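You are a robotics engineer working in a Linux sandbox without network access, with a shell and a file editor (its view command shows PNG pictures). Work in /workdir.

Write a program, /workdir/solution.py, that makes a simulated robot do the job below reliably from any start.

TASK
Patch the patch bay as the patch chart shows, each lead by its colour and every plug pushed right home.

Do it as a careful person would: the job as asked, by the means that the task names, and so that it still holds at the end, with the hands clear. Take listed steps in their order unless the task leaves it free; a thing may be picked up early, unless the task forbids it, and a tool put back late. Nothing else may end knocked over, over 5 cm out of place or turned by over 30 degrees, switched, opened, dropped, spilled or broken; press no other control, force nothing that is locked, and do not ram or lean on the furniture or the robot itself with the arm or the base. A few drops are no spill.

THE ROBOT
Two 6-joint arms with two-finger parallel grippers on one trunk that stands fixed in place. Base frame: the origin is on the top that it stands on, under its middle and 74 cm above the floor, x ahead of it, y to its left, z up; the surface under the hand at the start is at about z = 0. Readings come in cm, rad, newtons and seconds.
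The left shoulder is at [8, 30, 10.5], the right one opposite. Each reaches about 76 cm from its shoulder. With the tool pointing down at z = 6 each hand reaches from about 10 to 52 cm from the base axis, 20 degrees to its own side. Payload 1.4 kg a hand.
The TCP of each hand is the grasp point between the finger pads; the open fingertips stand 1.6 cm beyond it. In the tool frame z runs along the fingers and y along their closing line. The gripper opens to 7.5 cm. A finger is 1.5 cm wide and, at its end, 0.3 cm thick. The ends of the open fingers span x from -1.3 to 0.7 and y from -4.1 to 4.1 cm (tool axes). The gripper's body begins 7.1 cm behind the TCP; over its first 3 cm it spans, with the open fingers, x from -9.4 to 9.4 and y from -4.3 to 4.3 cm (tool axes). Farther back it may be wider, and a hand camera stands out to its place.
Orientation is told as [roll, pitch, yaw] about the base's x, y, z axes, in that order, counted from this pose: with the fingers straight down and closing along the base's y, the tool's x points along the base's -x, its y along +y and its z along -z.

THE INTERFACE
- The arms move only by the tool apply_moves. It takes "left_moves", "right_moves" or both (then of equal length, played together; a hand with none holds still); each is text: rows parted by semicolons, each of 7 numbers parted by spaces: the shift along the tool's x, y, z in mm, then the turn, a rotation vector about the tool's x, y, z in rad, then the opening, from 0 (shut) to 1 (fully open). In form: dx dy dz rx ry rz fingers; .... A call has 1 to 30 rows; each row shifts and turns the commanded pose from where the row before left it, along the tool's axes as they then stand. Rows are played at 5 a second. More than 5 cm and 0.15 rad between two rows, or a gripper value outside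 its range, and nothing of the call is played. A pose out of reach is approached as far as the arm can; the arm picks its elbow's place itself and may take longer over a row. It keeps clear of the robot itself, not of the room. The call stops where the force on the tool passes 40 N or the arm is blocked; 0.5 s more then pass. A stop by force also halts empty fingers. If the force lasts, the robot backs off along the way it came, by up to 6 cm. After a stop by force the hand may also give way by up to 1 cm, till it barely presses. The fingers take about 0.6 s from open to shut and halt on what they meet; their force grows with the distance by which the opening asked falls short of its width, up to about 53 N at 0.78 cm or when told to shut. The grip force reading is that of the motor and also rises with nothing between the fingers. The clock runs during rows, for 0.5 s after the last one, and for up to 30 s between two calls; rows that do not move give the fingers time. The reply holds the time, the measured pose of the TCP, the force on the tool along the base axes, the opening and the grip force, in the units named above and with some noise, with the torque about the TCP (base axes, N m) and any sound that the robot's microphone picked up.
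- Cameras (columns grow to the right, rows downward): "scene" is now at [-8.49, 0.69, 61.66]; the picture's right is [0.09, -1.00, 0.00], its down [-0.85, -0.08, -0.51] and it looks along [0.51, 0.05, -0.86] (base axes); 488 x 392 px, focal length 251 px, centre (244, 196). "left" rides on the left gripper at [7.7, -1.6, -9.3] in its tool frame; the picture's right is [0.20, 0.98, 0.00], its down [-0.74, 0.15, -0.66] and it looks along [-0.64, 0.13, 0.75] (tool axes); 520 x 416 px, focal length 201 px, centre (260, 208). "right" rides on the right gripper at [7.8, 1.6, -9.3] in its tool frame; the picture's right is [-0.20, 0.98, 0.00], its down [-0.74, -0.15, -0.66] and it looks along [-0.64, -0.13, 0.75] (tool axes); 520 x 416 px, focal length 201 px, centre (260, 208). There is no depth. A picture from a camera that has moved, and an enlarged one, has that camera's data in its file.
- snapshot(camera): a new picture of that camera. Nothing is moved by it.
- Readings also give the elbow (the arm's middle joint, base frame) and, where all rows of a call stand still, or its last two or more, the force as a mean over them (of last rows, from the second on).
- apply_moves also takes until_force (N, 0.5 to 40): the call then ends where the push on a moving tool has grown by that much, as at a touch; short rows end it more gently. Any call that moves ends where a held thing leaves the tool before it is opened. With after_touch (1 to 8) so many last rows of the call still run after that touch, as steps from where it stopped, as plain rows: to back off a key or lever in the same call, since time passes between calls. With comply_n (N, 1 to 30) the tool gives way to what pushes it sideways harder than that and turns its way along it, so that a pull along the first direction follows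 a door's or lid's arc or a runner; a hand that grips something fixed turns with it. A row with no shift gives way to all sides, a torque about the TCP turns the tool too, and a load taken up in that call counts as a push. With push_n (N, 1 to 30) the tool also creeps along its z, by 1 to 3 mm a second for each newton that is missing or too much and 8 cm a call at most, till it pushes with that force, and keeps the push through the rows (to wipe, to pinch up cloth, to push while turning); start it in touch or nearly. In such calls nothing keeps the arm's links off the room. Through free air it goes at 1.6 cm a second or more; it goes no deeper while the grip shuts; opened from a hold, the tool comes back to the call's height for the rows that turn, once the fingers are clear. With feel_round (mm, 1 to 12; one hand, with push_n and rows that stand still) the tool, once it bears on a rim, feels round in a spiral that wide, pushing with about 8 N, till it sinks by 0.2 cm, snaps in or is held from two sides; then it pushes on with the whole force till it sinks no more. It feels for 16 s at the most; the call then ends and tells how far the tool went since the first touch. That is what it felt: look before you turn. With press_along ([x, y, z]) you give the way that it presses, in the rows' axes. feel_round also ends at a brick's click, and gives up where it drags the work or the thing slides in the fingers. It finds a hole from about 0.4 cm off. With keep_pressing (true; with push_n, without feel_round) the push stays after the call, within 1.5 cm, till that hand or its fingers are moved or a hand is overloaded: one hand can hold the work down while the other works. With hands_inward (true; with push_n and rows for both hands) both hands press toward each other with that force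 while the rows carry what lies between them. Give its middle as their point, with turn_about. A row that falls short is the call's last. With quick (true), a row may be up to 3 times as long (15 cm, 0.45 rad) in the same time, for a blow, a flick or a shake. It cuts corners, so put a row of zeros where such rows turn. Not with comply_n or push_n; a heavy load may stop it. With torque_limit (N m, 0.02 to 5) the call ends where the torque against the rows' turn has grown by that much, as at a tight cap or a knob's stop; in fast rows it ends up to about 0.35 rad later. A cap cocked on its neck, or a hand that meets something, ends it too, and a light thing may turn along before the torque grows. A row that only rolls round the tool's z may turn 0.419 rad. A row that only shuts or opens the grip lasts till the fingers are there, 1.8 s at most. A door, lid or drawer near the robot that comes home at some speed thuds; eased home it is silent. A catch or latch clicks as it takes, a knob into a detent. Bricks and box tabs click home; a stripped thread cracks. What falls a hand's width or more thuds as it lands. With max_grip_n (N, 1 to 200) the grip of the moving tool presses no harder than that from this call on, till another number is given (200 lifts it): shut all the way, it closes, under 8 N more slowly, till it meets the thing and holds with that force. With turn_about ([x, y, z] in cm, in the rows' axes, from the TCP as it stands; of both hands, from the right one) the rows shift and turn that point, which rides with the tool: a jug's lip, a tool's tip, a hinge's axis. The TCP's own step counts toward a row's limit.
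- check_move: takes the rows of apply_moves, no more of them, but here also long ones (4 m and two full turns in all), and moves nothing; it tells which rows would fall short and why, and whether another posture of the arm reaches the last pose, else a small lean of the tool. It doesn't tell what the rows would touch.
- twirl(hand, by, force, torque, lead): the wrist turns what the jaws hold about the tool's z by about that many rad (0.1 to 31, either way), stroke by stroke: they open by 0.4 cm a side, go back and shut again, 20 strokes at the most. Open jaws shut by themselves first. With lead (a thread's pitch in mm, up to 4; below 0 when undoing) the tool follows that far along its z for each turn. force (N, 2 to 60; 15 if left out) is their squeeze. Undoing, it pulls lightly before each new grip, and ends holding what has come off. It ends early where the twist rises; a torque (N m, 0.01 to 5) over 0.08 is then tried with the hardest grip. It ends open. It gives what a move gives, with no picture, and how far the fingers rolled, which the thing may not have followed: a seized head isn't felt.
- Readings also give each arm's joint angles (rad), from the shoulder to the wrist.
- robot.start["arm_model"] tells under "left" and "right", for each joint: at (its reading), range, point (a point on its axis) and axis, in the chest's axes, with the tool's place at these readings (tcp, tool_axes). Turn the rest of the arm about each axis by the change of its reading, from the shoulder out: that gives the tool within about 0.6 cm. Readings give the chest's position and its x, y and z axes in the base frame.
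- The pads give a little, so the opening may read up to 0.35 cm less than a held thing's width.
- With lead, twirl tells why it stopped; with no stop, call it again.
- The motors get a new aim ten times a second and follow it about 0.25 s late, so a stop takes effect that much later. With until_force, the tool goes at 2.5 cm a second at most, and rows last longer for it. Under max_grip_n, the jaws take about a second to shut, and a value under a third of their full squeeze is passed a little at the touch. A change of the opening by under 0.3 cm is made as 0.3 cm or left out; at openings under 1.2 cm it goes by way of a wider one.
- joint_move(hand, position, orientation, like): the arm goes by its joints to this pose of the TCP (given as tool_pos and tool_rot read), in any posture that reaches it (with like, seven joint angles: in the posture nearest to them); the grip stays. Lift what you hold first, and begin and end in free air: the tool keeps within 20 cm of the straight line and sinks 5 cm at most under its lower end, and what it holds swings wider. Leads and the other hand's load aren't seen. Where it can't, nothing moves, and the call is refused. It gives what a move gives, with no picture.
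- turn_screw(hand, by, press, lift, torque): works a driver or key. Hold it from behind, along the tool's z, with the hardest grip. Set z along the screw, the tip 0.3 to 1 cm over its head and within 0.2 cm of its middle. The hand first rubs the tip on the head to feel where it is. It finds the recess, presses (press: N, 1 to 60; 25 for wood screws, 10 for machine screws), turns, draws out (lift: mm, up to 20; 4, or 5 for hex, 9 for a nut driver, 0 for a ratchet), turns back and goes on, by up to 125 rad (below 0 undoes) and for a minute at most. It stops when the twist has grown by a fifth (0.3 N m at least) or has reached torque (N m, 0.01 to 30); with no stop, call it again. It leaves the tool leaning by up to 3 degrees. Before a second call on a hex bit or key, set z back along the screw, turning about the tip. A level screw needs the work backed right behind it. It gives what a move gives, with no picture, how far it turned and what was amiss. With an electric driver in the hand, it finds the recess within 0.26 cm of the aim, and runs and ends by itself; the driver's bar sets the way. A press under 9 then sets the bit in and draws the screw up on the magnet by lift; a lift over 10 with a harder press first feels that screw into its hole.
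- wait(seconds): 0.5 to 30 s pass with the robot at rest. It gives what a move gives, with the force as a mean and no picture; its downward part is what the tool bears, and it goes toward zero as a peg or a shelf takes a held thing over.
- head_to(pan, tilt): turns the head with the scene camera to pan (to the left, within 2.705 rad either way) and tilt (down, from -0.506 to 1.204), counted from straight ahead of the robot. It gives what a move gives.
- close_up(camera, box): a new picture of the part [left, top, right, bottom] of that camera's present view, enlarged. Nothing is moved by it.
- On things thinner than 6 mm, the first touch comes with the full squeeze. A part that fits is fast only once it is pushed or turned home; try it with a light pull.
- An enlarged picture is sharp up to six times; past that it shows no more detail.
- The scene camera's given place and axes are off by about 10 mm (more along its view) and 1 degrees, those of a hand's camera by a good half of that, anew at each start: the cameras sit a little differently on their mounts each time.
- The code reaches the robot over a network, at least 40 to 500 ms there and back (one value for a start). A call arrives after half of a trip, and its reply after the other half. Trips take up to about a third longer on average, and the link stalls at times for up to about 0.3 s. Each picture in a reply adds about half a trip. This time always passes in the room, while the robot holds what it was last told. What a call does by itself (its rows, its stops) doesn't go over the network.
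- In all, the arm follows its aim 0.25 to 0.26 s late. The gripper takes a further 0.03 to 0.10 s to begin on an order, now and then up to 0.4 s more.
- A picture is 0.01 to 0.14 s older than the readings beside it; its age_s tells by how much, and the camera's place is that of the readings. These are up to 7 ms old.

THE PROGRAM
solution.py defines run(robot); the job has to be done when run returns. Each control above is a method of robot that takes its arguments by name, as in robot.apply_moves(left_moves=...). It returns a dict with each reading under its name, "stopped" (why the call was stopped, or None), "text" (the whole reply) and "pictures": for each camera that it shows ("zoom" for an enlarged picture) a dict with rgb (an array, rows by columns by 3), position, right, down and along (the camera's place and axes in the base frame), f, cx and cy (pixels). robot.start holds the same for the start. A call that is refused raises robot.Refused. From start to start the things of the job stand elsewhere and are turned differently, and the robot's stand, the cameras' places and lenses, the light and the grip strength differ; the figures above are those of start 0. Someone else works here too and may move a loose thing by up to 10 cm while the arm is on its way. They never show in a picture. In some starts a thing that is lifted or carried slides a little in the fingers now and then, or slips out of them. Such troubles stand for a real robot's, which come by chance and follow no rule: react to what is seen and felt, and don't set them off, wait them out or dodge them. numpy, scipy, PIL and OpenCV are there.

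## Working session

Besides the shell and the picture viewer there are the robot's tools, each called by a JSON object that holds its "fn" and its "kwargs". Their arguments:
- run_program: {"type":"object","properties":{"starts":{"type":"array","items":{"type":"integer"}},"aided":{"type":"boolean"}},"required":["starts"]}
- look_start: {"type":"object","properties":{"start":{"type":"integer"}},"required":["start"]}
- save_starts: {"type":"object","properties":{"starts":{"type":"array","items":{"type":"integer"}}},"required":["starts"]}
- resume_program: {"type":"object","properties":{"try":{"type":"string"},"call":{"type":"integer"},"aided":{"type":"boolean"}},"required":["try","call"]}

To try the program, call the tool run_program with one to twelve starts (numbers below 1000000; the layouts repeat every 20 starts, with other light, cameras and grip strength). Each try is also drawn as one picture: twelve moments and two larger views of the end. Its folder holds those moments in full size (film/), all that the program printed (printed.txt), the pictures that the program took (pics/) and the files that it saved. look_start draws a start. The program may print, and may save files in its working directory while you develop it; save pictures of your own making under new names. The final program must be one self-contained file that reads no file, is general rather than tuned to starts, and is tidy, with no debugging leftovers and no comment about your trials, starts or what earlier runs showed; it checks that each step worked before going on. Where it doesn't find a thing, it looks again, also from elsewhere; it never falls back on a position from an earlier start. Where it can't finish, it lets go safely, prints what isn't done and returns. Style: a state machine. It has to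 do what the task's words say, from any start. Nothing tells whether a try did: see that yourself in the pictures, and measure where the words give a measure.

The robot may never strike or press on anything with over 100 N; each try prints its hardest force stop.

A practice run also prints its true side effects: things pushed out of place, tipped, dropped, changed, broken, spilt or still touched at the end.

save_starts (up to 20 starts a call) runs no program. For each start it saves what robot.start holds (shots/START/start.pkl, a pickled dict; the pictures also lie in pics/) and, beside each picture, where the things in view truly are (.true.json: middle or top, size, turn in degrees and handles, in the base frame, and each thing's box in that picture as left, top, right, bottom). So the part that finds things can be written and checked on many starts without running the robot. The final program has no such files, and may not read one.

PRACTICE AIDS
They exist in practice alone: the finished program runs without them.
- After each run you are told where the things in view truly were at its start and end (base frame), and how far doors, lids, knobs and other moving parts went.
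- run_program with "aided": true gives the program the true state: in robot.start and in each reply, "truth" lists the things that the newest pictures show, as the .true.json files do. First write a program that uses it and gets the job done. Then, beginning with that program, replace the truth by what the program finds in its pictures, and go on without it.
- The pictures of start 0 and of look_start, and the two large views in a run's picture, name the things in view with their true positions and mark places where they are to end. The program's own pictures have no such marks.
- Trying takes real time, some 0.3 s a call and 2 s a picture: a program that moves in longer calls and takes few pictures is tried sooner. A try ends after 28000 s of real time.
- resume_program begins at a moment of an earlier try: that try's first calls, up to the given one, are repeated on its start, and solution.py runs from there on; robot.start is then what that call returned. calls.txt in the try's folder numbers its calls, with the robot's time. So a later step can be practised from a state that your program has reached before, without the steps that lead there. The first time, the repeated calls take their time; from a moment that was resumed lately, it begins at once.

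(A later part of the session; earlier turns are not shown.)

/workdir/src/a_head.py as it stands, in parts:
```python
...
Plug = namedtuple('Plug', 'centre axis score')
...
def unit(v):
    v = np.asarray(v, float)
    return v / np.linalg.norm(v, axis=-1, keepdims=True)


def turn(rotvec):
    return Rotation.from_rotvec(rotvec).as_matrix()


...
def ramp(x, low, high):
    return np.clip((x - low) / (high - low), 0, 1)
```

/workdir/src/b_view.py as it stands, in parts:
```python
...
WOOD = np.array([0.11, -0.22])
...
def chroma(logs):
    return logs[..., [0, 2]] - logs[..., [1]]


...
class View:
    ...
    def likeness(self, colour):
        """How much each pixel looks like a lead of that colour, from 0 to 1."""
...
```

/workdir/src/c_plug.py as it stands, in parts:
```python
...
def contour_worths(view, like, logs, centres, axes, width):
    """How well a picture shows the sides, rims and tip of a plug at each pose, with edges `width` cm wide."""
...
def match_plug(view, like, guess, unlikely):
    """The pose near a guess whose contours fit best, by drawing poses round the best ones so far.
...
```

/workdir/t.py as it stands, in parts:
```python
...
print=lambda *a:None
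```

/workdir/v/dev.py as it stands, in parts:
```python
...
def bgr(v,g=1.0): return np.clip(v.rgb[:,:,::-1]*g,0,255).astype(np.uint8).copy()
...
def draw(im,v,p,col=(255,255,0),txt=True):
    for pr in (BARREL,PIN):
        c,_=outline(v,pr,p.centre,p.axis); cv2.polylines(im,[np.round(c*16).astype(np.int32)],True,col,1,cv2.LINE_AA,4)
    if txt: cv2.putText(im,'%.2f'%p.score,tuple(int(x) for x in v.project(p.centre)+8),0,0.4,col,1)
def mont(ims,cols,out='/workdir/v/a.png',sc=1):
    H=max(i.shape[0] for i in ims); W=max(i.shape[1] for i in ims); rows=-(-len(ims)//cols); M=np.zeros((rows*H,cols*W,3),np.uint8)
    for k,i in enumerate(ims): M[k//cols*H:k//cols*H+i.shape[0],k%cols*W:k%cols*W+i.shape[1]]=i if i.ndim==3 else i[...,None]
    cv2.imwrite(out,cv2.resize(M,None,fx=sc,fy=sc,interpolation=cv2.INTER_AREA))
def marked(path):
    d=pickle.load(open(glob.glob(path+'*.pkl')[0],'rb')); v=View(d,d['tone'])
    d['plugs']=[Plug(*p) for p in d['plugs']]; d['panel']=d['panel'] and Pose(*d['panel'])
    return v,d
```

View /workdir/v/a.png

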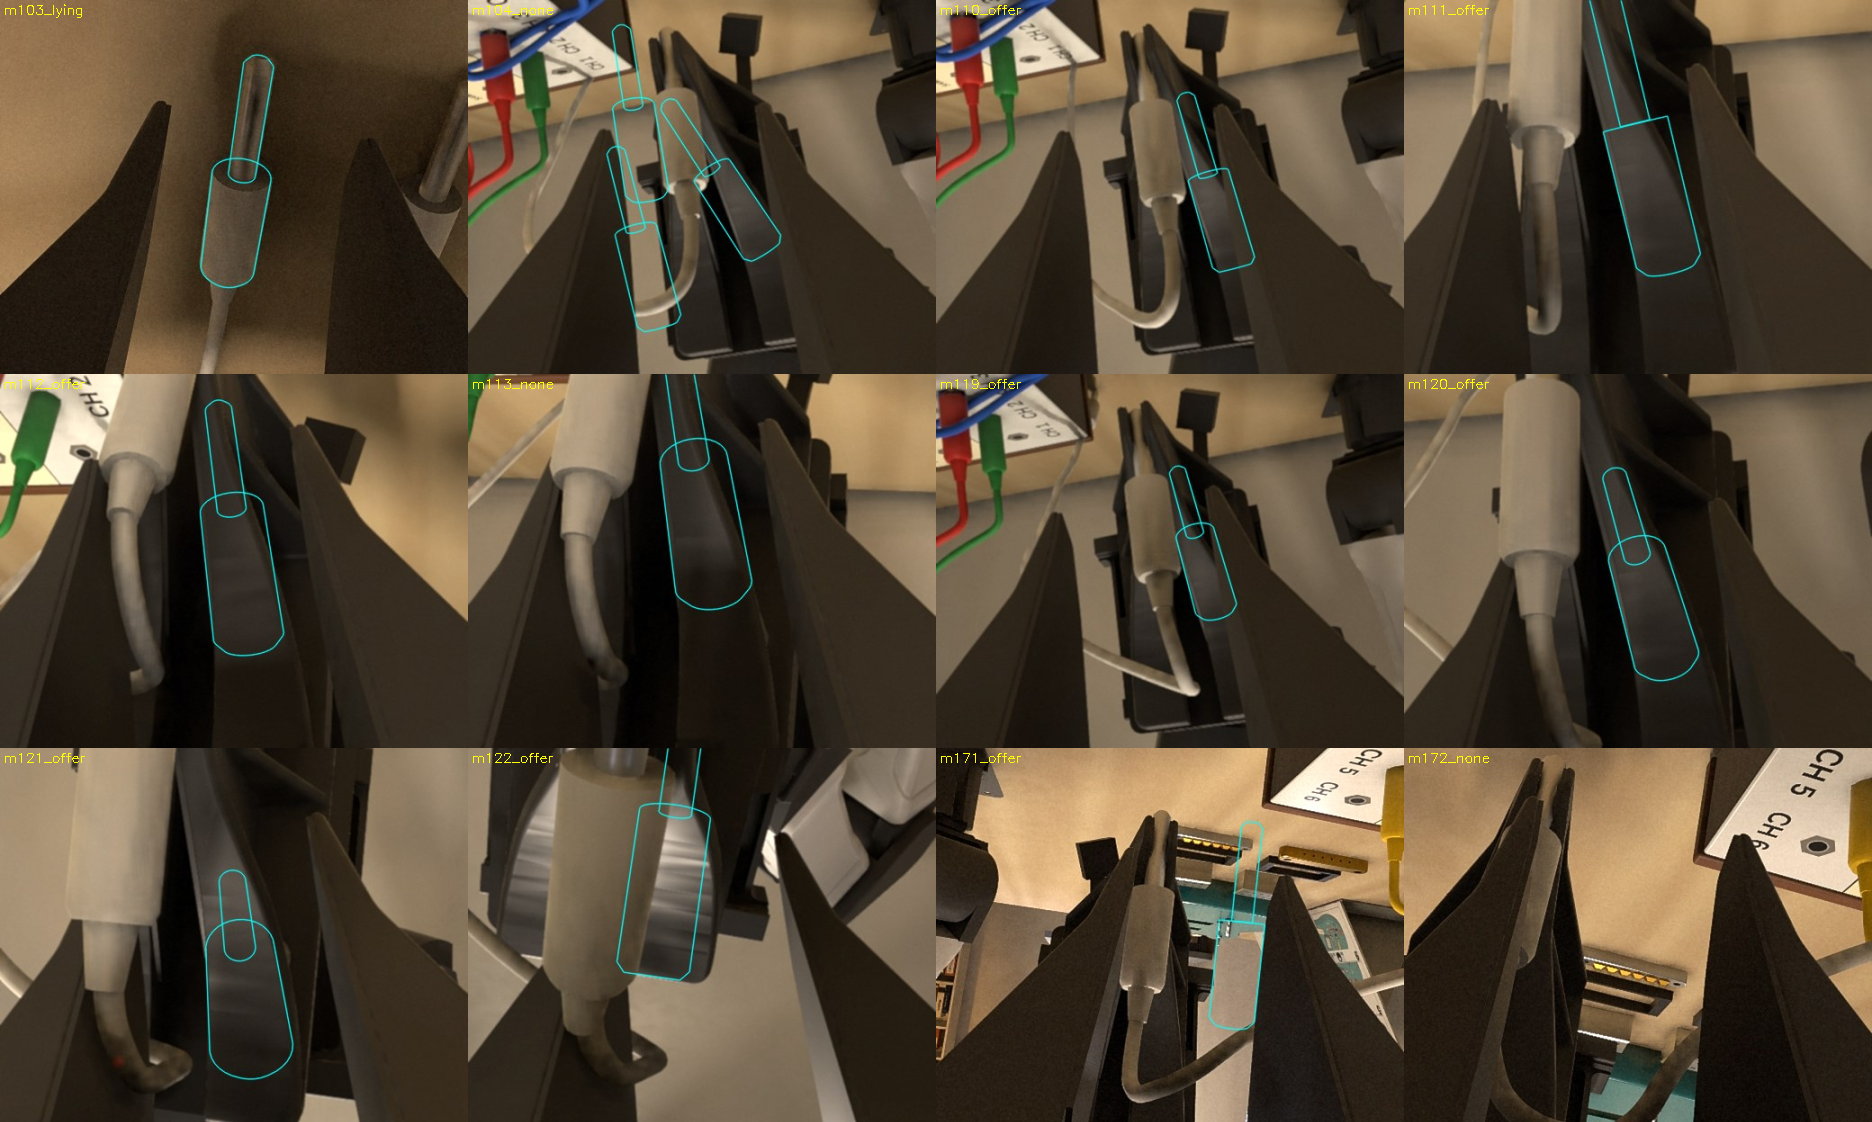

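```bash
cd /workdir; cat > v/t12.py <<'E'
exec(open('/workdir/v/dev.py').read())
ims=[]
for p in ['031_start0/m104','031_start0/m111','031_start0/m120','031_start0/m122','031_start0/m171','031_start1/m124','031_start13/m146','031_start13/m152']:
    v,d=marked('runs/'+p); c=chroma(v.logs); like=v.likeness('white')
    tg=1-c@WOOD/(WOOD@WOOD)
    ims+= [bgr(v,1.3),np.dstack([np.clip(128+200*tg,0,255),np.clip(255+120*v.grey,0,255),255*like]).astype(np.uint8)]
    if p.endswith('104'): print(c[160,240],v.grey[160,240],c[250,345],v.grey[250,345],c[230,120],v.grey[230,120])
    if p.endswith('m120'): print(c[100,150],v.grey[100,150],c[280,280],v.grey[280,280])
    if p.endswith('m171'): print(c[220,235],v.grey[220,235],c[260,335],v.grey[260,335],c[50,200],v.grey[50,200])
mont(ims,4,sc=0.8)
E
rm -f v/a.png; python3 v/t12.py; grep -n -A14 "HAND_OVER white" runs/031_start0/log.txt | grep -E "sight|offer" | head -20; grep -E "^sight" runs/031_start*/log.txt | awk '{print}' | cut -c10-140 | head -70
```

```text
[ 0.09 -0.2 ] -0.42962852 [ 0.06 -0.1 ] -1.0598302 [ 0.1  -0.18] -1.1490725
[ 0.05 -0.09] -0.11680317 [ 0.01 -0.02] -1.2150177
[ 0.08 -0.18] -0.27863345 [ 0.03 -0.05] 0.28076077 [ 0.1 -0.2] 0.44857517
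512-sight (0.56 0.46 0.42) (0.35 [-0.77  0.92  0.8 ] [ 0.38  0.15 -0.91])
553-sight (0.78 0.53 0.40) (0.56 [-1.21  1.4   1.24] [ 0.11  0.12 -0.99])
554-  pic 110 offer
555-offer [-5.56  1.58  3.74] [ 0.6  -0.12  0.79]
557-sight (0.56 0.27) (0.37 [-0.15  0.45  0.11] [ 0.15 -0.21 -0.96])
558-  pic 111 offer
559-offer [-3.01  0.68  2.09] [ 0.79 -0.08  0.61]
561-sight (0.51) (0.44 [ 0.25  1.19 -0.36] [ 0.21  0.01 -0.98])
562-  pic 112 offer
563-offer [-3.    0.32  1.62] [ 0.3  -0.01  0.95]
606-sight (0.78 0.62 0.55) (0.69 [-0.84  2.12  0.31] [ 0.12  0.39 -0.91])
607-  pic 119 offer
608-offer [-5.32  1.5   4.95] [ 0.36 -0.1   0.93]
610-sight (0.45) (0.44 [-0.03  1.11  0.95] [ 0.27  0.59 -0.76])
611-  pic 120 offer
612-offer [-2.68  0.21  2.38] [ 0.2  -0.14  0.97]
614-sight (0.65 0.36) (0.49 [-0.34 -0.61  0.9 ] [ 0.24  0.91 -0.33])
615-  pic 121 offer
616-offer [-2.03  0.12 -0.23] [-0.18 -0.05  0.98]
860-sight (0.76 0.38 0.38) (0.48 [2.03 0.83 0.81] [-0.1   0.14 -0.99])
start0/log.txt:sight (1.00 0.28) (0.91 [-0.6  -0.38  0.77] [-0.03 -0.31 -0.95])
start0/log.txt:sight (0.96) (0.89 [-0.29  0.17  0.02] [-0.03 -0.3  -0.95])
start0/log.txt:sight (1.00) (0.94 [-0.12  0.03 -0.01] [-0.02 -0.33 -0.94])
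start0/log.txt:sight (0.99) (0.98 [ 0.    0.02 -0.01] [-0.02 -0.34 -0.94])
start0/log.txt:sight (1.00 0.26) (0.93 [-0.76 -0.02  0.41] [-0.02 -0.31 -0.95])
start0/log.txt:sight (0.90) (0.76 [-0.11  0.17  0.01] [-0.04 -0.29 -0.96])
start0/log.txt:sight (1.00) (0.90 [-0.18  0.3   0.06] [-0.01 -0.36 -0.93])
start0/log.txt:sight (1.00) (0.95 [-0.01  0.02  0.03] [-0.02 -0.32 -0.95])
start0/log.txt:sight (1.00 0.25) (0.84 [ 0.48 -0.59 -1.01] [ 0.07  0.54 -0.84])
start0/log.txt:sight (1.00) (0.95 [0.11 0.13 0.01] [ 0.04  0.42 -0.91])
start0/log.txt:sight (1.00) (0.92 [ 0.05  0.   -0.01] [ 0.05  0.42 -0.91])
start0/log.txt:sight (0.97 0.40) (0.91 [-0.62 -0.47  0.05] [-0.02 -0.35 -0.94])
start0/log.txt:sight (0.90) (0.87 [-0.08 -0.17  0.05] [-0.03 -0.22 -0.98])
start0/log.txt:sight (0.99) (0.90 [-0.17  0.32  0.  ] [ 0.02 -0.46 -0.89])
start0/log.txt:sight (0.56 0.46 0.42) (0.35 [-0.77  0.92  0.8 ] [ 0.38  0.15 -0.91])
start0/log.txt:sight (0.78 0.53 0.40) (0.56 [-1.21  1.4   1.24] [ 0.11  0.12 -0.99])
start0/log.txt:sight (0.56 0.27) (0.37 [-0.15  0.45  0.11] [ 0.15 -0.21 -0.96])
start0/log.txt:sight (0.51) (0.44 [ 0.25  1.19 -0.36] [ 0.21  0.01 -0.98])
start0/log.txt:sight (0.26) (0.22 [ 0.1  -0.15 -0.78] [ 0.28  0.31 -0.91])
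start0/log.txt:sight (0.78 0.62 0.55) (0.69 [-0.84  2.12  0.31] [ 0.12  0.39 -0.91])
start0/log.txt:sight (0.45) (0.44 [-0.03  1.11  0.95] [ 0.27  0.59 -0.76])
start0/log.txt:sight (0.65 0.36) (0.49 [-0.34 -0.61  0.9 ] [ 0.24  0.91 -0.33])
start0/log.txt:sight (0.67 0.43) (0.44 [ 0.97  0.59 -0.38] [ 0.06  0.76 -0.65])
start0/log.txt:sight (0.92 0.28 0.27) (0.82 [ 0.41 -1.01 -0.89] [ 0.08  0.55 -0.83])
start0/log.txt:sight (0.68 0.47) (0.41 [ 0.26 -0.38  0.86] [ 0.09  0.76 -0.64])
start0/log.txt:sight (0.99 0.18) (0.98 [ 0.1   0.62 -0.83] [ 0.04  0.38 -0.92])
start0/log.txt:sight (0.99) (0.92 [-0.19 -0.27  0.07] [ 0.03  0.38 -0.92])
start0/log.txt:sight (0.99 0.28) (0.80 [-0.61 -0.34 -0.35] [ 0.01 -0.53 -0.85])
start0/log.txt:sight (0.93) (0.84 [-0.19  0.05  0.19] [-0.05 -0.2  -0.98])
start0/log.txt:sight (1.00) (0.84 [-0.12  0.16 -0.21] [ 0.02 -0.54 -0.84])
start0/log.txt:sight (0.76 0.38 0.38) (0.48 [2.03 0.83 0.81] [-0.1   0.14 -0.99])
start0/log.txt:sight () None
start1/log.txt:sight (0.92 0.18) (0.88 [0.13 0.98 0.02] [ 0.    0.24 -0.97])
start1/log.txt:sight (0.99) (0.92 [ 0.15 -0.05 -0.  ] [ 0.03  0.35 -0.94])
start1/log.txt:sight (1.00) (0.96 [0.07 0.08 0.04] [ 0.    0.3  -0.95])
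start1/log.txt:sight (1.00 0.26) (0.84 [ 0.07  0.01 -0.35] [ 0.06  0.54 -0.84])
start1/log.txt:sight (0.99) (0.89 [0.13 0.18 0.08] [ 0.09  0.63 -0.78])
start1/log.txt:sight (0.99) (0.97 [ 0.07 -0.06  0.16] [ 0.06  0.47 -0.88])
start1/log.txt:sight (1.00) (0.97 [ 0.05  0.15 -0.16] [ 0.06  0.48 -0.87])
start1/log.txt:sight (0.92 0.28) (0.93 [ 0.13  0.89 -0.58] [ 0.05  0.45 -0.89])
start1/log.txt:sight (1.00) (0.98 [ 0.14 -0.01  0.13] [ 0.05  0.42 -0.91])
start1/log.txt:sight (1.00) (0.97 [ 0.16  0.26 -0.02] [ 0.02  0.34 -0.94])
start1/log.txt:sight (0.92 0.35) (0.85 [ 0.02  0.15 -0.27] [ 0.02  0.39 -0.92])
start1/log.txt:sight (1.00 0.17) (0.97 [0.2  0.24 0.03] [ 0.06  0.46 -0.88])
start1/log.txt:sight (1.00) (0.86 [ 0.09 -0.01  0.02] [ 0.07  0.49 -0.87])
start1/log.txt:sight (0.92 0.16) (0.73 [ 0.11 -0.94 -0.15] [-0.03 -0.15 -0.99])
start1/log.txt:sight (0.92) (0.86 [-0.22 -0.1   0.01] [-0.03 -0.18 -0.98])
start1/log.txt:sight (0.99) (0.95 [-0.04 -0.04  0.02] [-0.01 -0.28 -0.96])
start1/log.txt:sight (0.72 0.43) (0.38 [-1.25  0.74  1.2 ] [ 0.08 -0.12 -0.99])
start1/log.txt:sight (0.58 0.44) (0.57 [ 1.41 -0.01  0.81] [ 0.17  0.14 -0.97])
start1/log.txt:sight (0.41 0.27) (0.39 [ 0.37 -0.66  0.02] [ 0.07  0.31 -0.95])
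start1/log.txt:sight (0.32 0.25) (0.42 [-1.   -0.02 -0.01] [ 0.07  0.7  -0.71])
start10/log.txt:sight (0.91 0.24) (0.94 [ 0.38  0.   -0.82] [-0.07 -0.4  -0.91])
start10/log.txt:sight (0.88) (0.89 [-0.04 -0.1   0.06] [-0.08 -0.38 -0.92])
start10/log.txt:sight (0.97) (0.94 [-0.02 -0.09  0.04] [-0.08 -0.35 -0.93])
start10/log.txt:sight (0.98) (0.79 [-0.03  0.07 -0.04] [-0.07 -0.38 -0.92])
start10/log.txt:sight (0.96 0.39) (0.83 [ 0.37 -0.09 -1.27] [-0.   -0.55 -0.84])
start10/log.txt:sight (1.00) (0.90 [ 0.19 -0.2   0.27] [-0.07 -0.37 -0.93])
start10/log.txt:sight (0.95) (0.90 [-0.15 -0.54 -0.07] [-0.12 -0.16 -0.98])
start10/log.txt:sight (0.97) (0.93 [ 0.09  0.16 -0.04] [-0.11 -0.2  -0.97])
start13/log.txt:sight (0.99 0.29) (0.92 [ 0.1   0.19 -0.51] [ 0.03  0.46 -0.89])
start13/log.txt:sight (1.00) (0.97 [ 0.05 -0.07  0.08] [ 0.02  0.41 -0.91])
start13/log.txt:sight (1.00) (0.95 [ 0.06  0.22 -0.06] [ 0.04  0.44 -0.89])
start13/log.txt:sight (1.00) (0.96 [ 0.17 -0.12  0.03] [ 0.03  0.43 -0.9 ])
start13/log.txt:sight (1.00 0.29) (0.84 [ 0.03 -0.24  0.07] [ 0.06  0.58 -0.81])
start13/log.txt:sight (1.00) (0.98 [0.15 0.3  0.08] [-0.02  0.24 -0.97])
start13/log.txt:sight (1.00) (0.98 [-0.01 -0.06 -0.03] [-0.01  0.38 -0.92])
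start13/log.txt:sight (1.00 0.34) (0.89 [ 0.37  0.5  -0.49] [ 0.03  0.39 -0.92])
start13/log.txt:sight (1.00) (0.80 [-0.04 -0.24  0.12] [-0.01  0.26 -0.97])
start13/log.txt:sight (1.00) (0.95 [-0.07 -0.44  0.07] [-0.    0.3  -0.95])
```

View /workdir/v/a.png

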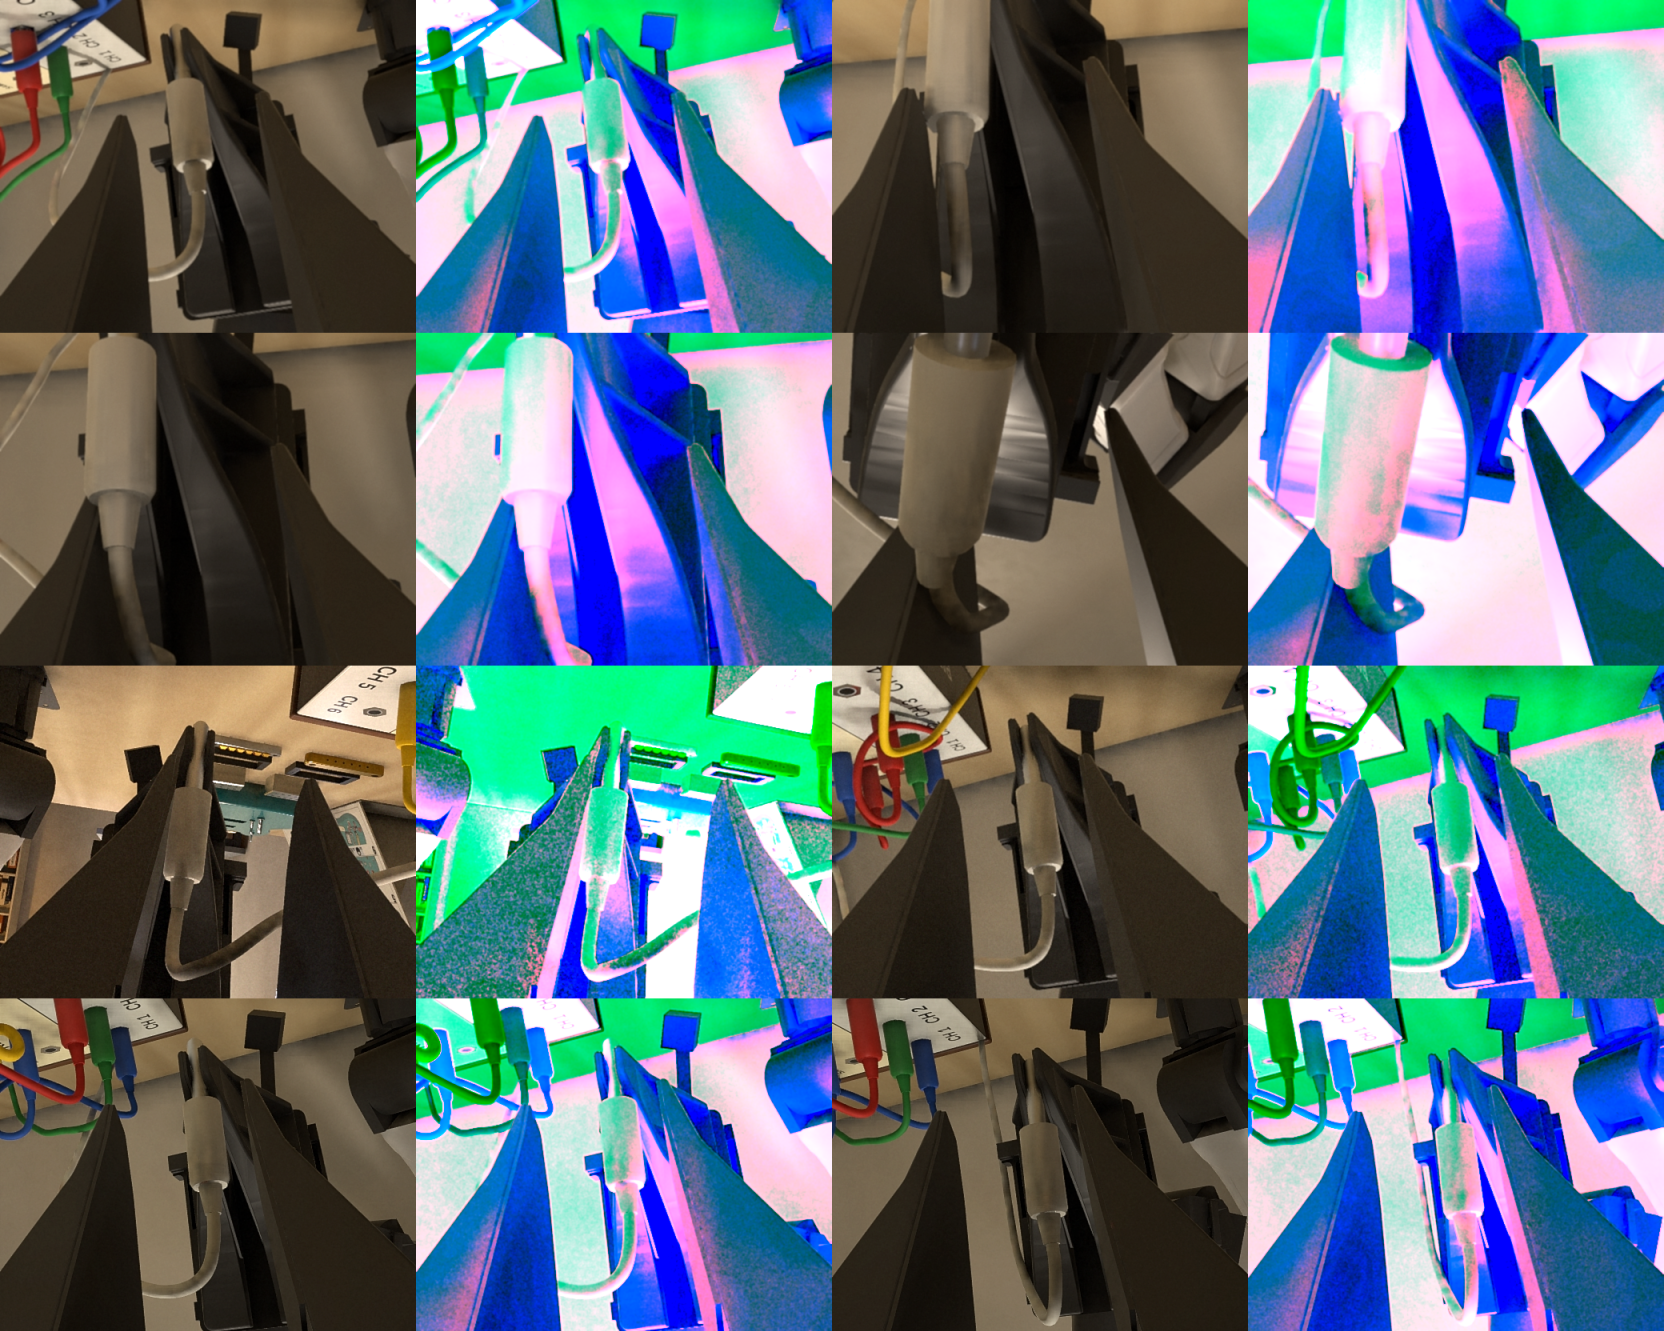

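```bash
cd /workdir; cat > v/t13.py <<'E'
exec(open('/workdir/v/dev.py').read())
mark=note=lambda *a,**k:None
def up_like(v,colour):
    if colour!='white': return v.likeness(colour)
    c=chroma(v.logs)
    return (ramp(np.linalg.norm(c-0.7*WOOD,axis=2),0.3,0.2)*ramp(v.grey,-1.25,-0.8)).astype(np.float32)
def match_offered(view,colour,guess,reach):
    like=up_like(view,colour)
    normal=unit(guess.centre-view.eye); aside=unit(np.cross(normal,guess.axis)); along=np.cross(aside,normal)
    def unlikely(centres,axes):
        return 0.01*np.sum((centres-guess.centre)**2,axis=1)+0.3*(1-axes@guess.axis)
    g=np.mgrid[-reach:reach+.01:0.15,-reach:reach+.01:0.3,-12:13:6].reshape(3,-1).T
    centres=guess.centre+g[:,:1]*aside+g[:,1:2]*along
    axes=turn(np.radians(g[:,2:])*normal)@guess.axis
    scale=view.f/np.linalg.norm(guess.centre-view.eye)
    logs=cv2.GaussianBlur(view.logs,(0,0),0.09*scale)
    w=contour_worths(view,like,logs,centres,axes,0.18)-unlikely(centres,axes)
    starts=[]
    for k in np.argsort(-w):
        if all(np.linalg.norm(centres[k]-s.centre)>0.7 for s in starts): starts.append(Plug(centres[k],axes[k],w[k]))
        if len(starts)==4: break
    fits=[match_plug(view,like,s,unlikely) for s in starts]
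    return sorted(fits,key=lambda p:-p.score)
ims=[]
for f in sorted(glob.glob('runs/031_start*/m*_offer.pkl')+glob.glob('runs/031_start*/m*_none.pkl')):
    v,d=marked(f[:-4]); g=Plug(*d['guess']); col=d['colour']
    if (col=='white')!=(sys.argv[1]=='w'): continue
    t=time.time(); fits=match_offered(v,col,g,2.0); b=fits[0]
    print(f[9:-4],col,[round(p.score,2) for p in fits],b.centre-g.centre,b.axis,'old',(d['plugs'][0].centre-b.centre,d['plugs'][0].axis) if col!='white' else '','%.1fs'%(time.time()-t))
    im=bgr(v,1.3); draw(im,v,g,(0,0,255),False); draw(im,v,b); cv2.putText(im,f[9:-4],(3,12),0,0.45,(0,255,255)); ims.append(im)
mont(ims[:24],6,sc=0.62)
E
rm -f v/a.png; python3 v/t13.py w
```

```text
start0/m104_none white [0.79, 0.66, 0.62, 0.61] [ 0.35 -0.42 -1.58] [ 0.04  0.4  -0.92] old  0.3s
start0/m110_offer white [0.85, 0.84, 0.6, 0.59] [ 0.24 -0.42 -1.08] [ 0.03  0.33 -0.94] old  0.3s
start0/m111_offer white [0.58, 0.57, 0.57, 0.55] [ 0.43 -0.79 -1.09] [ 0.23  0.59 -0.77] old  0.3s
start0/m112_offer white [0.53, 0.52, 0.51, 0.41] [ 2.35  0.42 -0.99] [ 0.31  0.03 -0.95] old  0.3s
start0/m113_none white [0.6, 0.56, 0.42, 0.4] [ 2.62  0.5  -0.35] [ 0.4   0.19 -0.9 ] old  0.3s
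start0/m119_offer white [0.81, 0.8, 0.69, 0.58] [ 0.28 -1.18 -1.01] [ 0.1   0.36 -0.93] old  0.3s
start0/m120_offer white [0.53, 0.52, 0.51, 0.47] [0.01 0.49 0.6 ] [ 0.27  0.61 -0.75] old  0.3s
start0/m121_offer white [0.6, 0.55, 0.49, 0.48] [0.24 1.35 0.25] [ 0.38  0.52 -0.77] old  0.3s
start0/m122_offer white [0.74, 0.65, 0.59, 0.52] [0.45 1.21 0.51] [0.06 1.   0.05] old  0.3s
start0/m171_offer white [0.9, 0.89, 0.85, 0.64] [-0.66 -0.71  0.1 ] [-0.02 -0.23 -0.97] old  0.3s
start0/m172_none white [0.64, 0.63, 0.6, 0.51] [ 0.86 -0.52  1.97] [ 0.1   0.06 -0.99] old  0.3s
start1/m124_offer white [0.83, 0.8, 0.63, 0.61] [ 0.15  0.17 -0.15] [-0.05  0.22 -0.98] old  0.3s
start1/m125_offer white [0.76, 0.68, 0.62, 0.61] [ 1.4  -0.13 -1.24] [ 0.02  0.28 -0.96] old  0.3s
start1/m126_offer white [0.74, 0.7, 0.61, 0.56] [ 0.34 -0.49 -1.65] [ 0.05  0.33 -0.94] old  0.3s
start1/m127_offer white [0.72, 0.7, 0.68, 0.58] [-0.03  0.23 -1.71] [ 0.02  0.24 -0.97] old  0.3s
start13/m146_none white [0.74, 0.62, 0.58, 0.55] [ 0.04  0.4  -1.  ] [-0.05  0.49 -0.87] old  0.3s
start13/m152_offer white [0.86, 0.86, 0.72, 0.58] [-0.09 -0.52  0.19] [ 0.03  0.32 -0.95] old  0.3s
start13/m153_none white [0.65, 0.65, 0.63, 0.51] [-0.71 -0.03 -0.73] [ 0.13  0.14 -0.98] old  0.3s
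```

View /workdir/v/a.png

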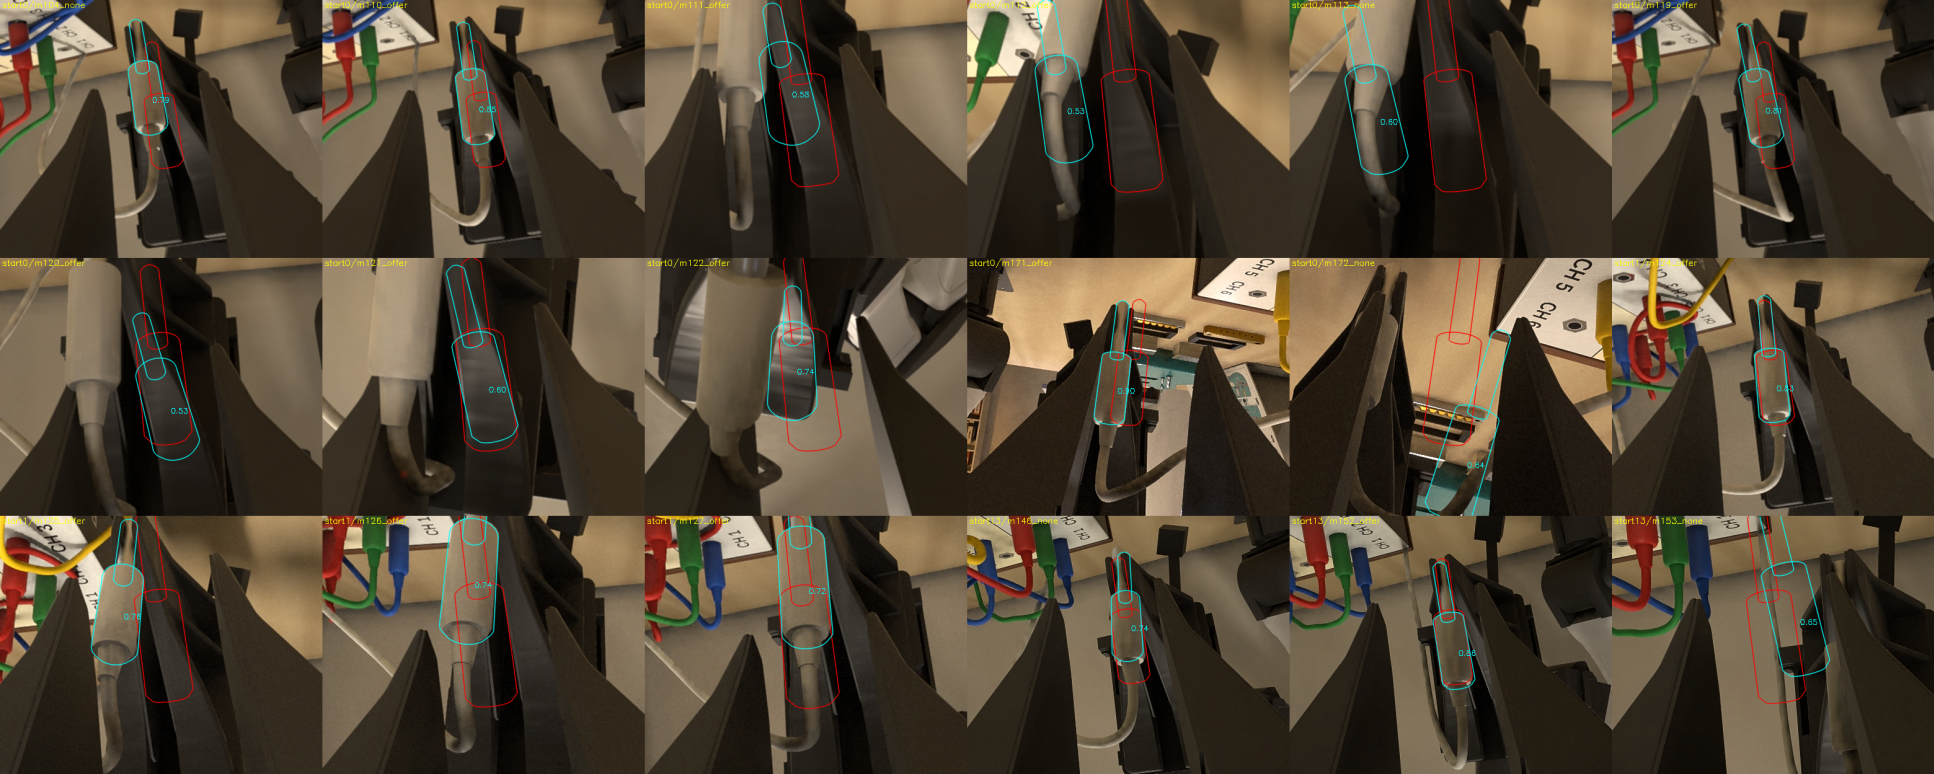

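```bash
cd /workdir; rm -f v/a.png; python3 v/t13.py c | cut -c1-190
```

```text
start0/m018_offer yellow [0.95, 0.95, 0.93, 0.93] [-0.53 -0.87  0.72] [-0.05 -0.28 -0.96] old (array([-0.08,  0.49,  0.05]), array([-0.03, -0.31, -0.95])) 0.3s
start0/m019_offer yellow [0.95, 0.95, 0.92, 0.91] [-0.12 -0.61 -0.14] [-0.04 -0.29 -0.96] old (array([-0.16,  0.78,  0.16]), array([-0.03, -0.3 , -0.95])) 0.3s
start0/m020_offer yellow [0.94, 0.94, 0.93, 0.93] [-0.1  -0.07 -0.2 ] [ 0.04 -0.56 -0.83] old (array([-0.02,  0.1 ,  0.2 ]), array([-0.02, -0.33, -0.94])) 0.3s
start0/m021_offer yellow [0.95, 0.95, 0.95, 0.73] [-0.   -0.07 -0.18] [ 0.05 -0.55 -0.84] old (array([0.01, 0.09, 0.17]), array([-0.02, -0.34, -0.94])) 0.3s
start0/m038_offer yellow [0.98, 0.98, 0.98, 0.97] [-0.7  -0.28  0.41] [-0.04 -0.27 -0.96] old (array([-0.06,  0.26, -0.  ]), array([-0.02, -0.31, -0.95])) 0.3s
start0/m039_offer yellow [0.99, 0.99, 0.97, 0.97] [-0.01 -0.12 -0.07] [-0.03 -0.29 -0.96] old (array([-0.1 ,  0.3 ,  0.08]), array([-0.04, -0.29, -0.96])) 0.3s
start0/m040_offer yellow [0.9, 0.89, 0.89, 0.72] [-0.06 -0.16 -0.07] [-0.03 -0.32 -0.95] old (array([-0.12,  0.46,  0.13]), array([-0.01, -0.36, -0.93])) 0.3s
start0/m041_offer yellow [0.92, 0.92, 0.91, 0.74] [-0.05  0.21  0.12] [-0.01 -0.35 -0.94] old (array([ 0.04, -0.19, -0.09]), array([-0.02, -0.32, -0.95])) 0.3s
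start0/m057_offer red [0.92, 0.92, 0.89, 0.69] [ 0.43 -0.81 -0.85] [ 0.07  0.32 -0.94] old (array([ 0.05,  0.22, -0.16]), array([ 0.07,  0.54, -0.84])) 0.3s
start0/m058_offer red [0.94, 0.94, 0.94, 0.7] [ 0.12  0.16 -0.03] [ 0.07  0.55 -0.84] old (array([-0.01, -0.03,  0.04]), array([ 0.04,  0.42, -0.91])) 0.3s
start0/m059_offer red [0.93, 0.93, 0.93, 0.83] [ 0.08  0.06 -0.07] [ 0.06  0.51 -0.86] old (array([-0.03, -0.06,  0.05]), array([ 0.05,  0.42, -0.91])) 0.3s
start0/m085_offer green [0.93, 0.92, 0.9, 0.71] [-0.53 -0.97 -0.03] [-0.04 -0.29 -0.96] old (array([-0.09,  0.5 ,  0.08]), array([-0.02, -0.35, -0.94])) 0.3s
start0/m086_offer green [0.94, 0.94, 0.94, 0.89] [ 0.03 -0.59 -0.04] [-0.09 -0.27 -0.96] old (array([-0.11,  0.43,  0.09]), array([-0.03, -0.22, -0.98])) 0.3s
start0/m087_offer green [0.87, 0.84, 0.84, 0.7] [-0.1  -0.14 -0.13] [ 0.02 -0.42 -0.91] old (array([-0.08,  0.46,  0.13]), array([ 0.02, -0.46, -0.89])) 0.3s
start0/m129_offer blue [0.89, 0.89, 0.89, 0.59] [ 0.59  0.06 -0.98] [ 0.03  0.26 -0.96] old (array([-0.18, -1.07,  0.09]), array([ 0.08,  0.55, -0.83])) 0.3s
start0/m130_offer blue [0.79, 0.65, 0.58, 0.49] [ 0.22 -0.22  0.05] [-0.23  0.8  -0.55] old (array([ 0.03, -0.16,  0.8 ]), array([ 0.09,  0.76, -0.64])) 0.3s
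start0/m131_offer blue [0.89, 0.87, 0.85, 0.7] [ 0.09  0.5  -0.82] [ 0.08  0.58 -0.81] old (array([ 0.  ,  0.12, -0.01]), array([ 0.04,  0.38, -0.92])) 0.3s
start0/m132_offer blue [0.89, 0.89, 0.89, 0.89] [-0.1   0.11 -0.04] [ 0.03  0.41 -0.91] old (array([-0.08, -0.39,  0.11]), array([ 0.03,  0.38, -0.92])) 0.3s
start0/m152_offer blue [0.91, 0.91, 0.89, 0.76] [-0.66  0.19 -0.13] [-0.03 -0.41 -0.91] old (array([ 0.05, -0.53, -0.22]), array([ 0.01, -0.53, -0.85])) 0.3s
start0/m153_offer blue [0.94, 0.94, 0.94, 0.93] [-0.15 -0.2   0.22] [ 0.03 -0.36 -0.93] old (array([-0.04,  0.24, -0.03]), array([-0.05, -0.2 , -0.98])) 0.3s
start0/m154_offer blue [0.9, 0.9, 0.89, 0.88] [-0.15  0.43  0.  ] [-0.02 -0.41 -0.91] old (array([ 0.03, -0.26, -0.21]), array([ 0.02, -0.54, -0.84])) 0.3s
start1/m013_offer blue [0.92, 0.88, 0.87, 0.87] [0.08 0.61 0.1 ] [ 0.01  0.32 -0.95] old (array([ 0.05,  0.37, -0.08]), array([ 0.  ,  0.24, -0.97])) 0.3s
start1/m014_offer blue [0.88, 0.88, 0.86, 0.85] [ 0.23  0.63 -0.21] [ 0.06  0.39 -0.92] old (array([-0.08, -0.68,  0.21]), array([ 0.03,  0.35, -0.94])) 0.3s
start1/m015_offer blue [0.9, 0.9, 0.88, 0.87] [ 0.09  0.18 -0.17] [ 0.09  0.53 -0.85] old (array([-0.02, -0.1 ,  0.2 ]), array([ 0.  ,  0.3 , -0.95])) 0.3s
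start1/m033_offer blue [0.88, 0.87, 0.87, 0.86] [ 0.07  0.04 -0.2 ] [ 0.02  0.33 -0.94] old (array([-0.  , -0.03, -0.15]), array([ 0.06,  0.54, -0.84])) 0.3s
start1/m034_offer blue [0.92, 0.92, 0.92, 0.68] [0.17 0.36 0.15] [ 0.04  0.47 -0.88] old (array([-0.04, -0.18, -0.07]), array([ 0.09,  0.63, -0.78])) 0.3s
start1/m035_offer blue [0.91, 0.88, 0.87, 0.69] [ 0.02 -0.27  0.09] [ 0.1   0.63 -0.77] old (array([0.05, 0.22, 0.07]), array([ 0.06,  0.47, -0.88])) 0.3s
start1/m036_offer blue [0.9, 0.9, 0.89, 0.89] [ 0.05  0.05 -0.11] [ 0.04  0.46 -0.88] old (array([ 0.  ,  0.1 , -0.05]), array([ 0.06,  0.48, -0.87])) 0.3s
start1/m052_offer red [0.9, 0.89, 0.89, 0.68] [ 0.12  0.58 -0.45] [ 0.02  0.35 -0.94] old (array([ 0.01,  0.31, -0.12]), array([ 0.05,  0.45, -0.89])) 0.3s
start1/m053_offer red [0.92, 0.9, 0.87, 0.72] [ 0.12 -0.13  0.05] [ 0.1   0.6  -0.79] old (array([0.03, 0.11, 0.08]), array([ 0.05,  0.42, -0.91])) 0.3s
start1/m054_offer red [0.93, 0.92, 0.79, 0.78] [ 0.09  0.17 -0.14] [ 0.12  0.55 -0.83] old (array([0.07, 0.09, 0.12]), array([ 0.02,  0.34, -0.94])) 0.3s
start1/m072_offer red [0.88, 0.88, 0.87, 0.79] [ 0.05  0.51 -0.29] [ 0.08  0.32 -0.94] old (array([-0.03, -0.36,  0.02]), array([ 0.02,  0.39, -0.92])) 0.3s
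start1/m073_offer red [0.87, 0.86, 0.86, 0.68] [0.16 0.12 0.14] [ 0.09  0.35 -0.93] old (array([ 0.04,  0.11, -0.11]), array([ 0.06,  0.46, -0.88])) 0.3s
start1/m074_offer red [0.91, 0.91, 0.83, 0.7] [ 0.05 -0.25 -0.01] [ 0.1   0.61 -0.79] old (array([0.04, 0.24, 0.03]), array([ 0.07,  0.49, -0.87])) 0.3s
start1/m100_offer green [0.91, 0.9, 0.89, 0.67] [ 0.22 -1.31 -0.19] [-0.03 -0.28 -0.96] old (array([-0.11,  0.37,  0.04]), array([-0.03, -0.15, -0.99])) 0.3s
start1/m101_offer green [0.95, 0.95, 0.9, 0.84] [-0.11 -0.51 -0.06] [-0.04 -0.29 -0.96] old (array([-0.11,  0.42,  0.07]), array([-0.03, -0.18, -0.98])) 0.3s
start1/m102_offer green [0.9, 0.89, 0.86, 0.65] [-0.05 -0.02 -0.01] [ 0.02 -0.4  -0.91] old (array([ 0.01, -0.02,  0.04]), array([-0.01, -0.28, -0.96])) 0.3s
start10/m008_offer green [0.92, 0.9, 0.87, 0.76] [ 0.39  0.   -0.78] [-0.1  -0.34 -0.94] old (array([-0.01, -0.  , -0.04]), array([-0.07, -0.4 , -0.91])) 0.3s
start10/m009_offer green [0.95, 0.95, 0.94, 0.71] [-0.04 -0.07 -0.04] [-0.03 -0.58 -0.81] old (array([ 0.01, -0.03,  0.1 ]), array([-0.08, -0.38, -0.92])) 0.3s
start10/m010_offer green [0.93, 0.93, 0.93, 0.93] [-0.08  0.12 -0.01] [-0.02 -0.52 -0.86] old (array([ 0.06, -0.21,  0.05]), array([-0.08, -0.35, -0.93])) 0.3s
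start10/m011_offer green [0.9, 0.9, 0.89, 0.67] [ 0.   -0.22 -0.18] [-0.04 -0.47 -0.88] old (array([-0.03,  0.3 ,  0.14]), array([-0.07, -0.38, -0.92])) 0.3s
start10/m030_offer green [0.9, 0.9, 0.66, 0.66] [ 0.52 -0.73 -1.31] [-0.11 -0.28 -0.95] old (array([-0.15,  0.63,  0.04]), array([-0.  , -0.55, -0.84])) 0.3s
start10/m031_offer green [0.89, 0.86, 0.86, 0.7] [0.15 0.13 0.22] [-0.02 -0.59 -0.81] old (array([ 0.05, -0.33,  0.05]), array([-0.07, -0.37, -0.93])) 0.3s
start10/m032_offer green [0.89, 0.88, 0.73, 0.65] [-0.2  -0.11 -0.21] [ 0.   -0.62 -0.78] old (array([ 0.05, -0.44,  0.14]), array([-0.12, -0.16, -0.98])) 0.3s
start10/m033_offer green [0.9, 0.9, 0.86, 0.66] [ 0.02 -0.39 -0.23] [ 0.06 -0.28 -0.96] old (array([0.06, 0.55, 0.19]), array([-0.11, -0.2 , -0.97])) 0.3s
start13/m008_offer red [0.9, 0.9, 0.74, 0.71] [ 0.03 -0.1  -0.36] [ 0.03  0.32 -0.95] old (array([ 0.06,  0.29, -0.15]), array([ 0.03,  0.46, -0.89])) 0.3s
start13/m009_offer red [0.92, 0.92, 0.91, 0.91] [0.07 0.02 0.03] [ 0.06  0.53 -0.84] old (array([-0.02, -0.09,  0.05]), array([ 0.02,  0.41, -0.91])) 0.3s
start13/m010_offer red [0.92, 0.92, 0.91, 0.69] [ 0.03  0.14 -0.09] [ 0.1   0.51 -0.85] old (array([0.04, 0.09, 0.03]), array([ 0.04,  0.44, -0.89])) 0.3s
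start13/m011_offer red [0.92, 0.92, 0.91, 0.91] [ 0.11 -0.26  0.03] [ 0.1   0.52 -0.85] old (array([ 0.06,  0.14, -0.  ]), array([ 0.03,  0.43, -0.9 ])) 0.3s
start13/m027_offer blue [0.91, 0.9, 0.9, 0.89] [ 0.07 -0.15  0.2 ] [-0.03  0.18 -0.98] old (array([-0.04, -0.09, -0.14]), array([ 0.06,  0.58, -0.81])) 0.3s
start13/m028_offer blue [0.95, 0.94, 0.7, 0.69] [0.1  0.05 0.02] [ 0.07  0.64 -0.77] old (array([0.04, 0.25, 0.06]), array([-0.02,  0.24, -0.97])) 0.3s
start13/m029_offer blue [0.9, 0.9, 0.89, 0.88] [ 0.05  0.35 -0.18] [ 0.05  0.44 -0.9 ] old (array([-0.06, -0.41,  0.15]), array([-0.01,  0.38, -0.92])) 0.3s
start13/m055_offer blue [0.93, 0.93, 0.92, 0.83] [ 0.4   0.52 -0.44] [-0.01  0.26 -0.97] old (array([-0.04, -0.01, -0.04]), array([ 0.03,  0.39, -0.92])) 0.3s
start13/m056_offer blue [0.89, 0.85, 0.85, 0.65] [-0.02 -0.23  0.13] [ 0.01  0.39 -0.92] old (array([-0.02, -0.01, -0.  ]), array([-0.01,  0.26, -0.97])) 0.3s
start13/m057_offer blue [0.88, 0.87, 0.87, 0.86] [-0.07 -0.39 -0.09] [ 0.08  0.52 -0.85] old (array([ 0.  , -0.05,  0.16]), array([-0.  ,  0.3 , -0.95])) 0.3s
start13/m073_offer yellow [0.95, 0.95, 0.94, 0.65] [ 0.02 -0.34 -0.07] [-0.09 -0.02 -1.  ] old (array([-0.14,  0.79,  0.13]), array([-0.03, -0.33, -0.94])) 0.3s
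start13/m074_offer yellow [0.95, 0.95, 0.95, 0.92] [-0.11  0.17 -0.11] [ 0.03 -0.62 -0.78] old (array([ 0.05, -0.36,  0.1 ]), array([-0.03, -0.33, -0.94])) 0.3s
start13/m075_offer yellow [0.94, 0.93, 0.87, 0.86] [ 0.07 -0.14 -0.19] [ 0.04 -0.59 -0.81] old (array([0.01, 0.07, 0.21]), array([-0.04, -0.29, -0.96])) 0.3s
start13/m076_offer yellow [0.93, 0.93, 0.92, 0.87] [ 0.16 -0.01 -0.15] [ 0.03 -0.5  -0.86] old (array([0.01, 0.07, 0.12]), array([-0.04, -0.31, -0.95])) 0.3s
start13/m103_offer yellow [0.95, 0.93, 0.92, 0.71] [-0.41 -0.7  -0.47] [-0.11 -0.17 -0.98] old (array([-0.11,  0.52,  0.03]), array([-0.01, -0.46, -0.89])) 0.3s
start13/m104_offer yellow [0.94, 0.93, 0.93, 0.78] [ 0.04  0.73 -0.15] [ 0.07 -0.7  -0.71] old (array([ 0.28, -1.31,  0.02]), array([-0.04, -0.36, -0.93])) 0.3s
start13/m105_offer yellow [0.92, 0.91, 0.91, 0.77] [ 0.1 -0.  -0.1] [-0.03 -0.32 -0.95] old (array([-0.13,  0.67,  0.13]), array([-0.03, -0.37, -0.93])) 0.3s
start13/m106_offer yellow [0.92, 0.92, 0.92, 0.87] [-0.03  0.36 -0.08] [ 0.03 -0.58 -0.82] old (array([ 0.03, -0.17,  0.09]), array([-0.04, -0.34, -0.94])) 0.3s
start13/m122_offer green [0.94, 0.92, 0.86, 0.66] [-0.25 -0.96 -0.53] [-0.07 -0.28 -0.96] old (array([-0.14,  0.83,  0.14]), array([-0.05, -0.29, -0.96])) 0.3s
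start13/m123_offer green [0.95, 0.94, 0.89, 0.89] [ 0.34 -0.74 -0.17] [-0.07 -0.28 -0.96] old (array([-0.02,  0.07,  0.01]), array([-0.09, -0.26, -0.96])) 0.3s
start13/m124_offer green [0.91, 0.91, 0.89, 0.84] [ 0.13 -0.11 -0.14] [-0.04 -0.32 -0.95] old (array([-0.06,  0.47,  0.13]), array([-0.09, -0.25, -0.96])) 0.3s
start13/m125_offer green [0.91, 0.88, 0.88, 0.88] [ 0.02  0.21 -0.07] [ 0.   -0.48 -0.88] old (array([-0.02,  0.13,  0.05]), array([-0.01, -0.47, -0.88])) 0.3s
```

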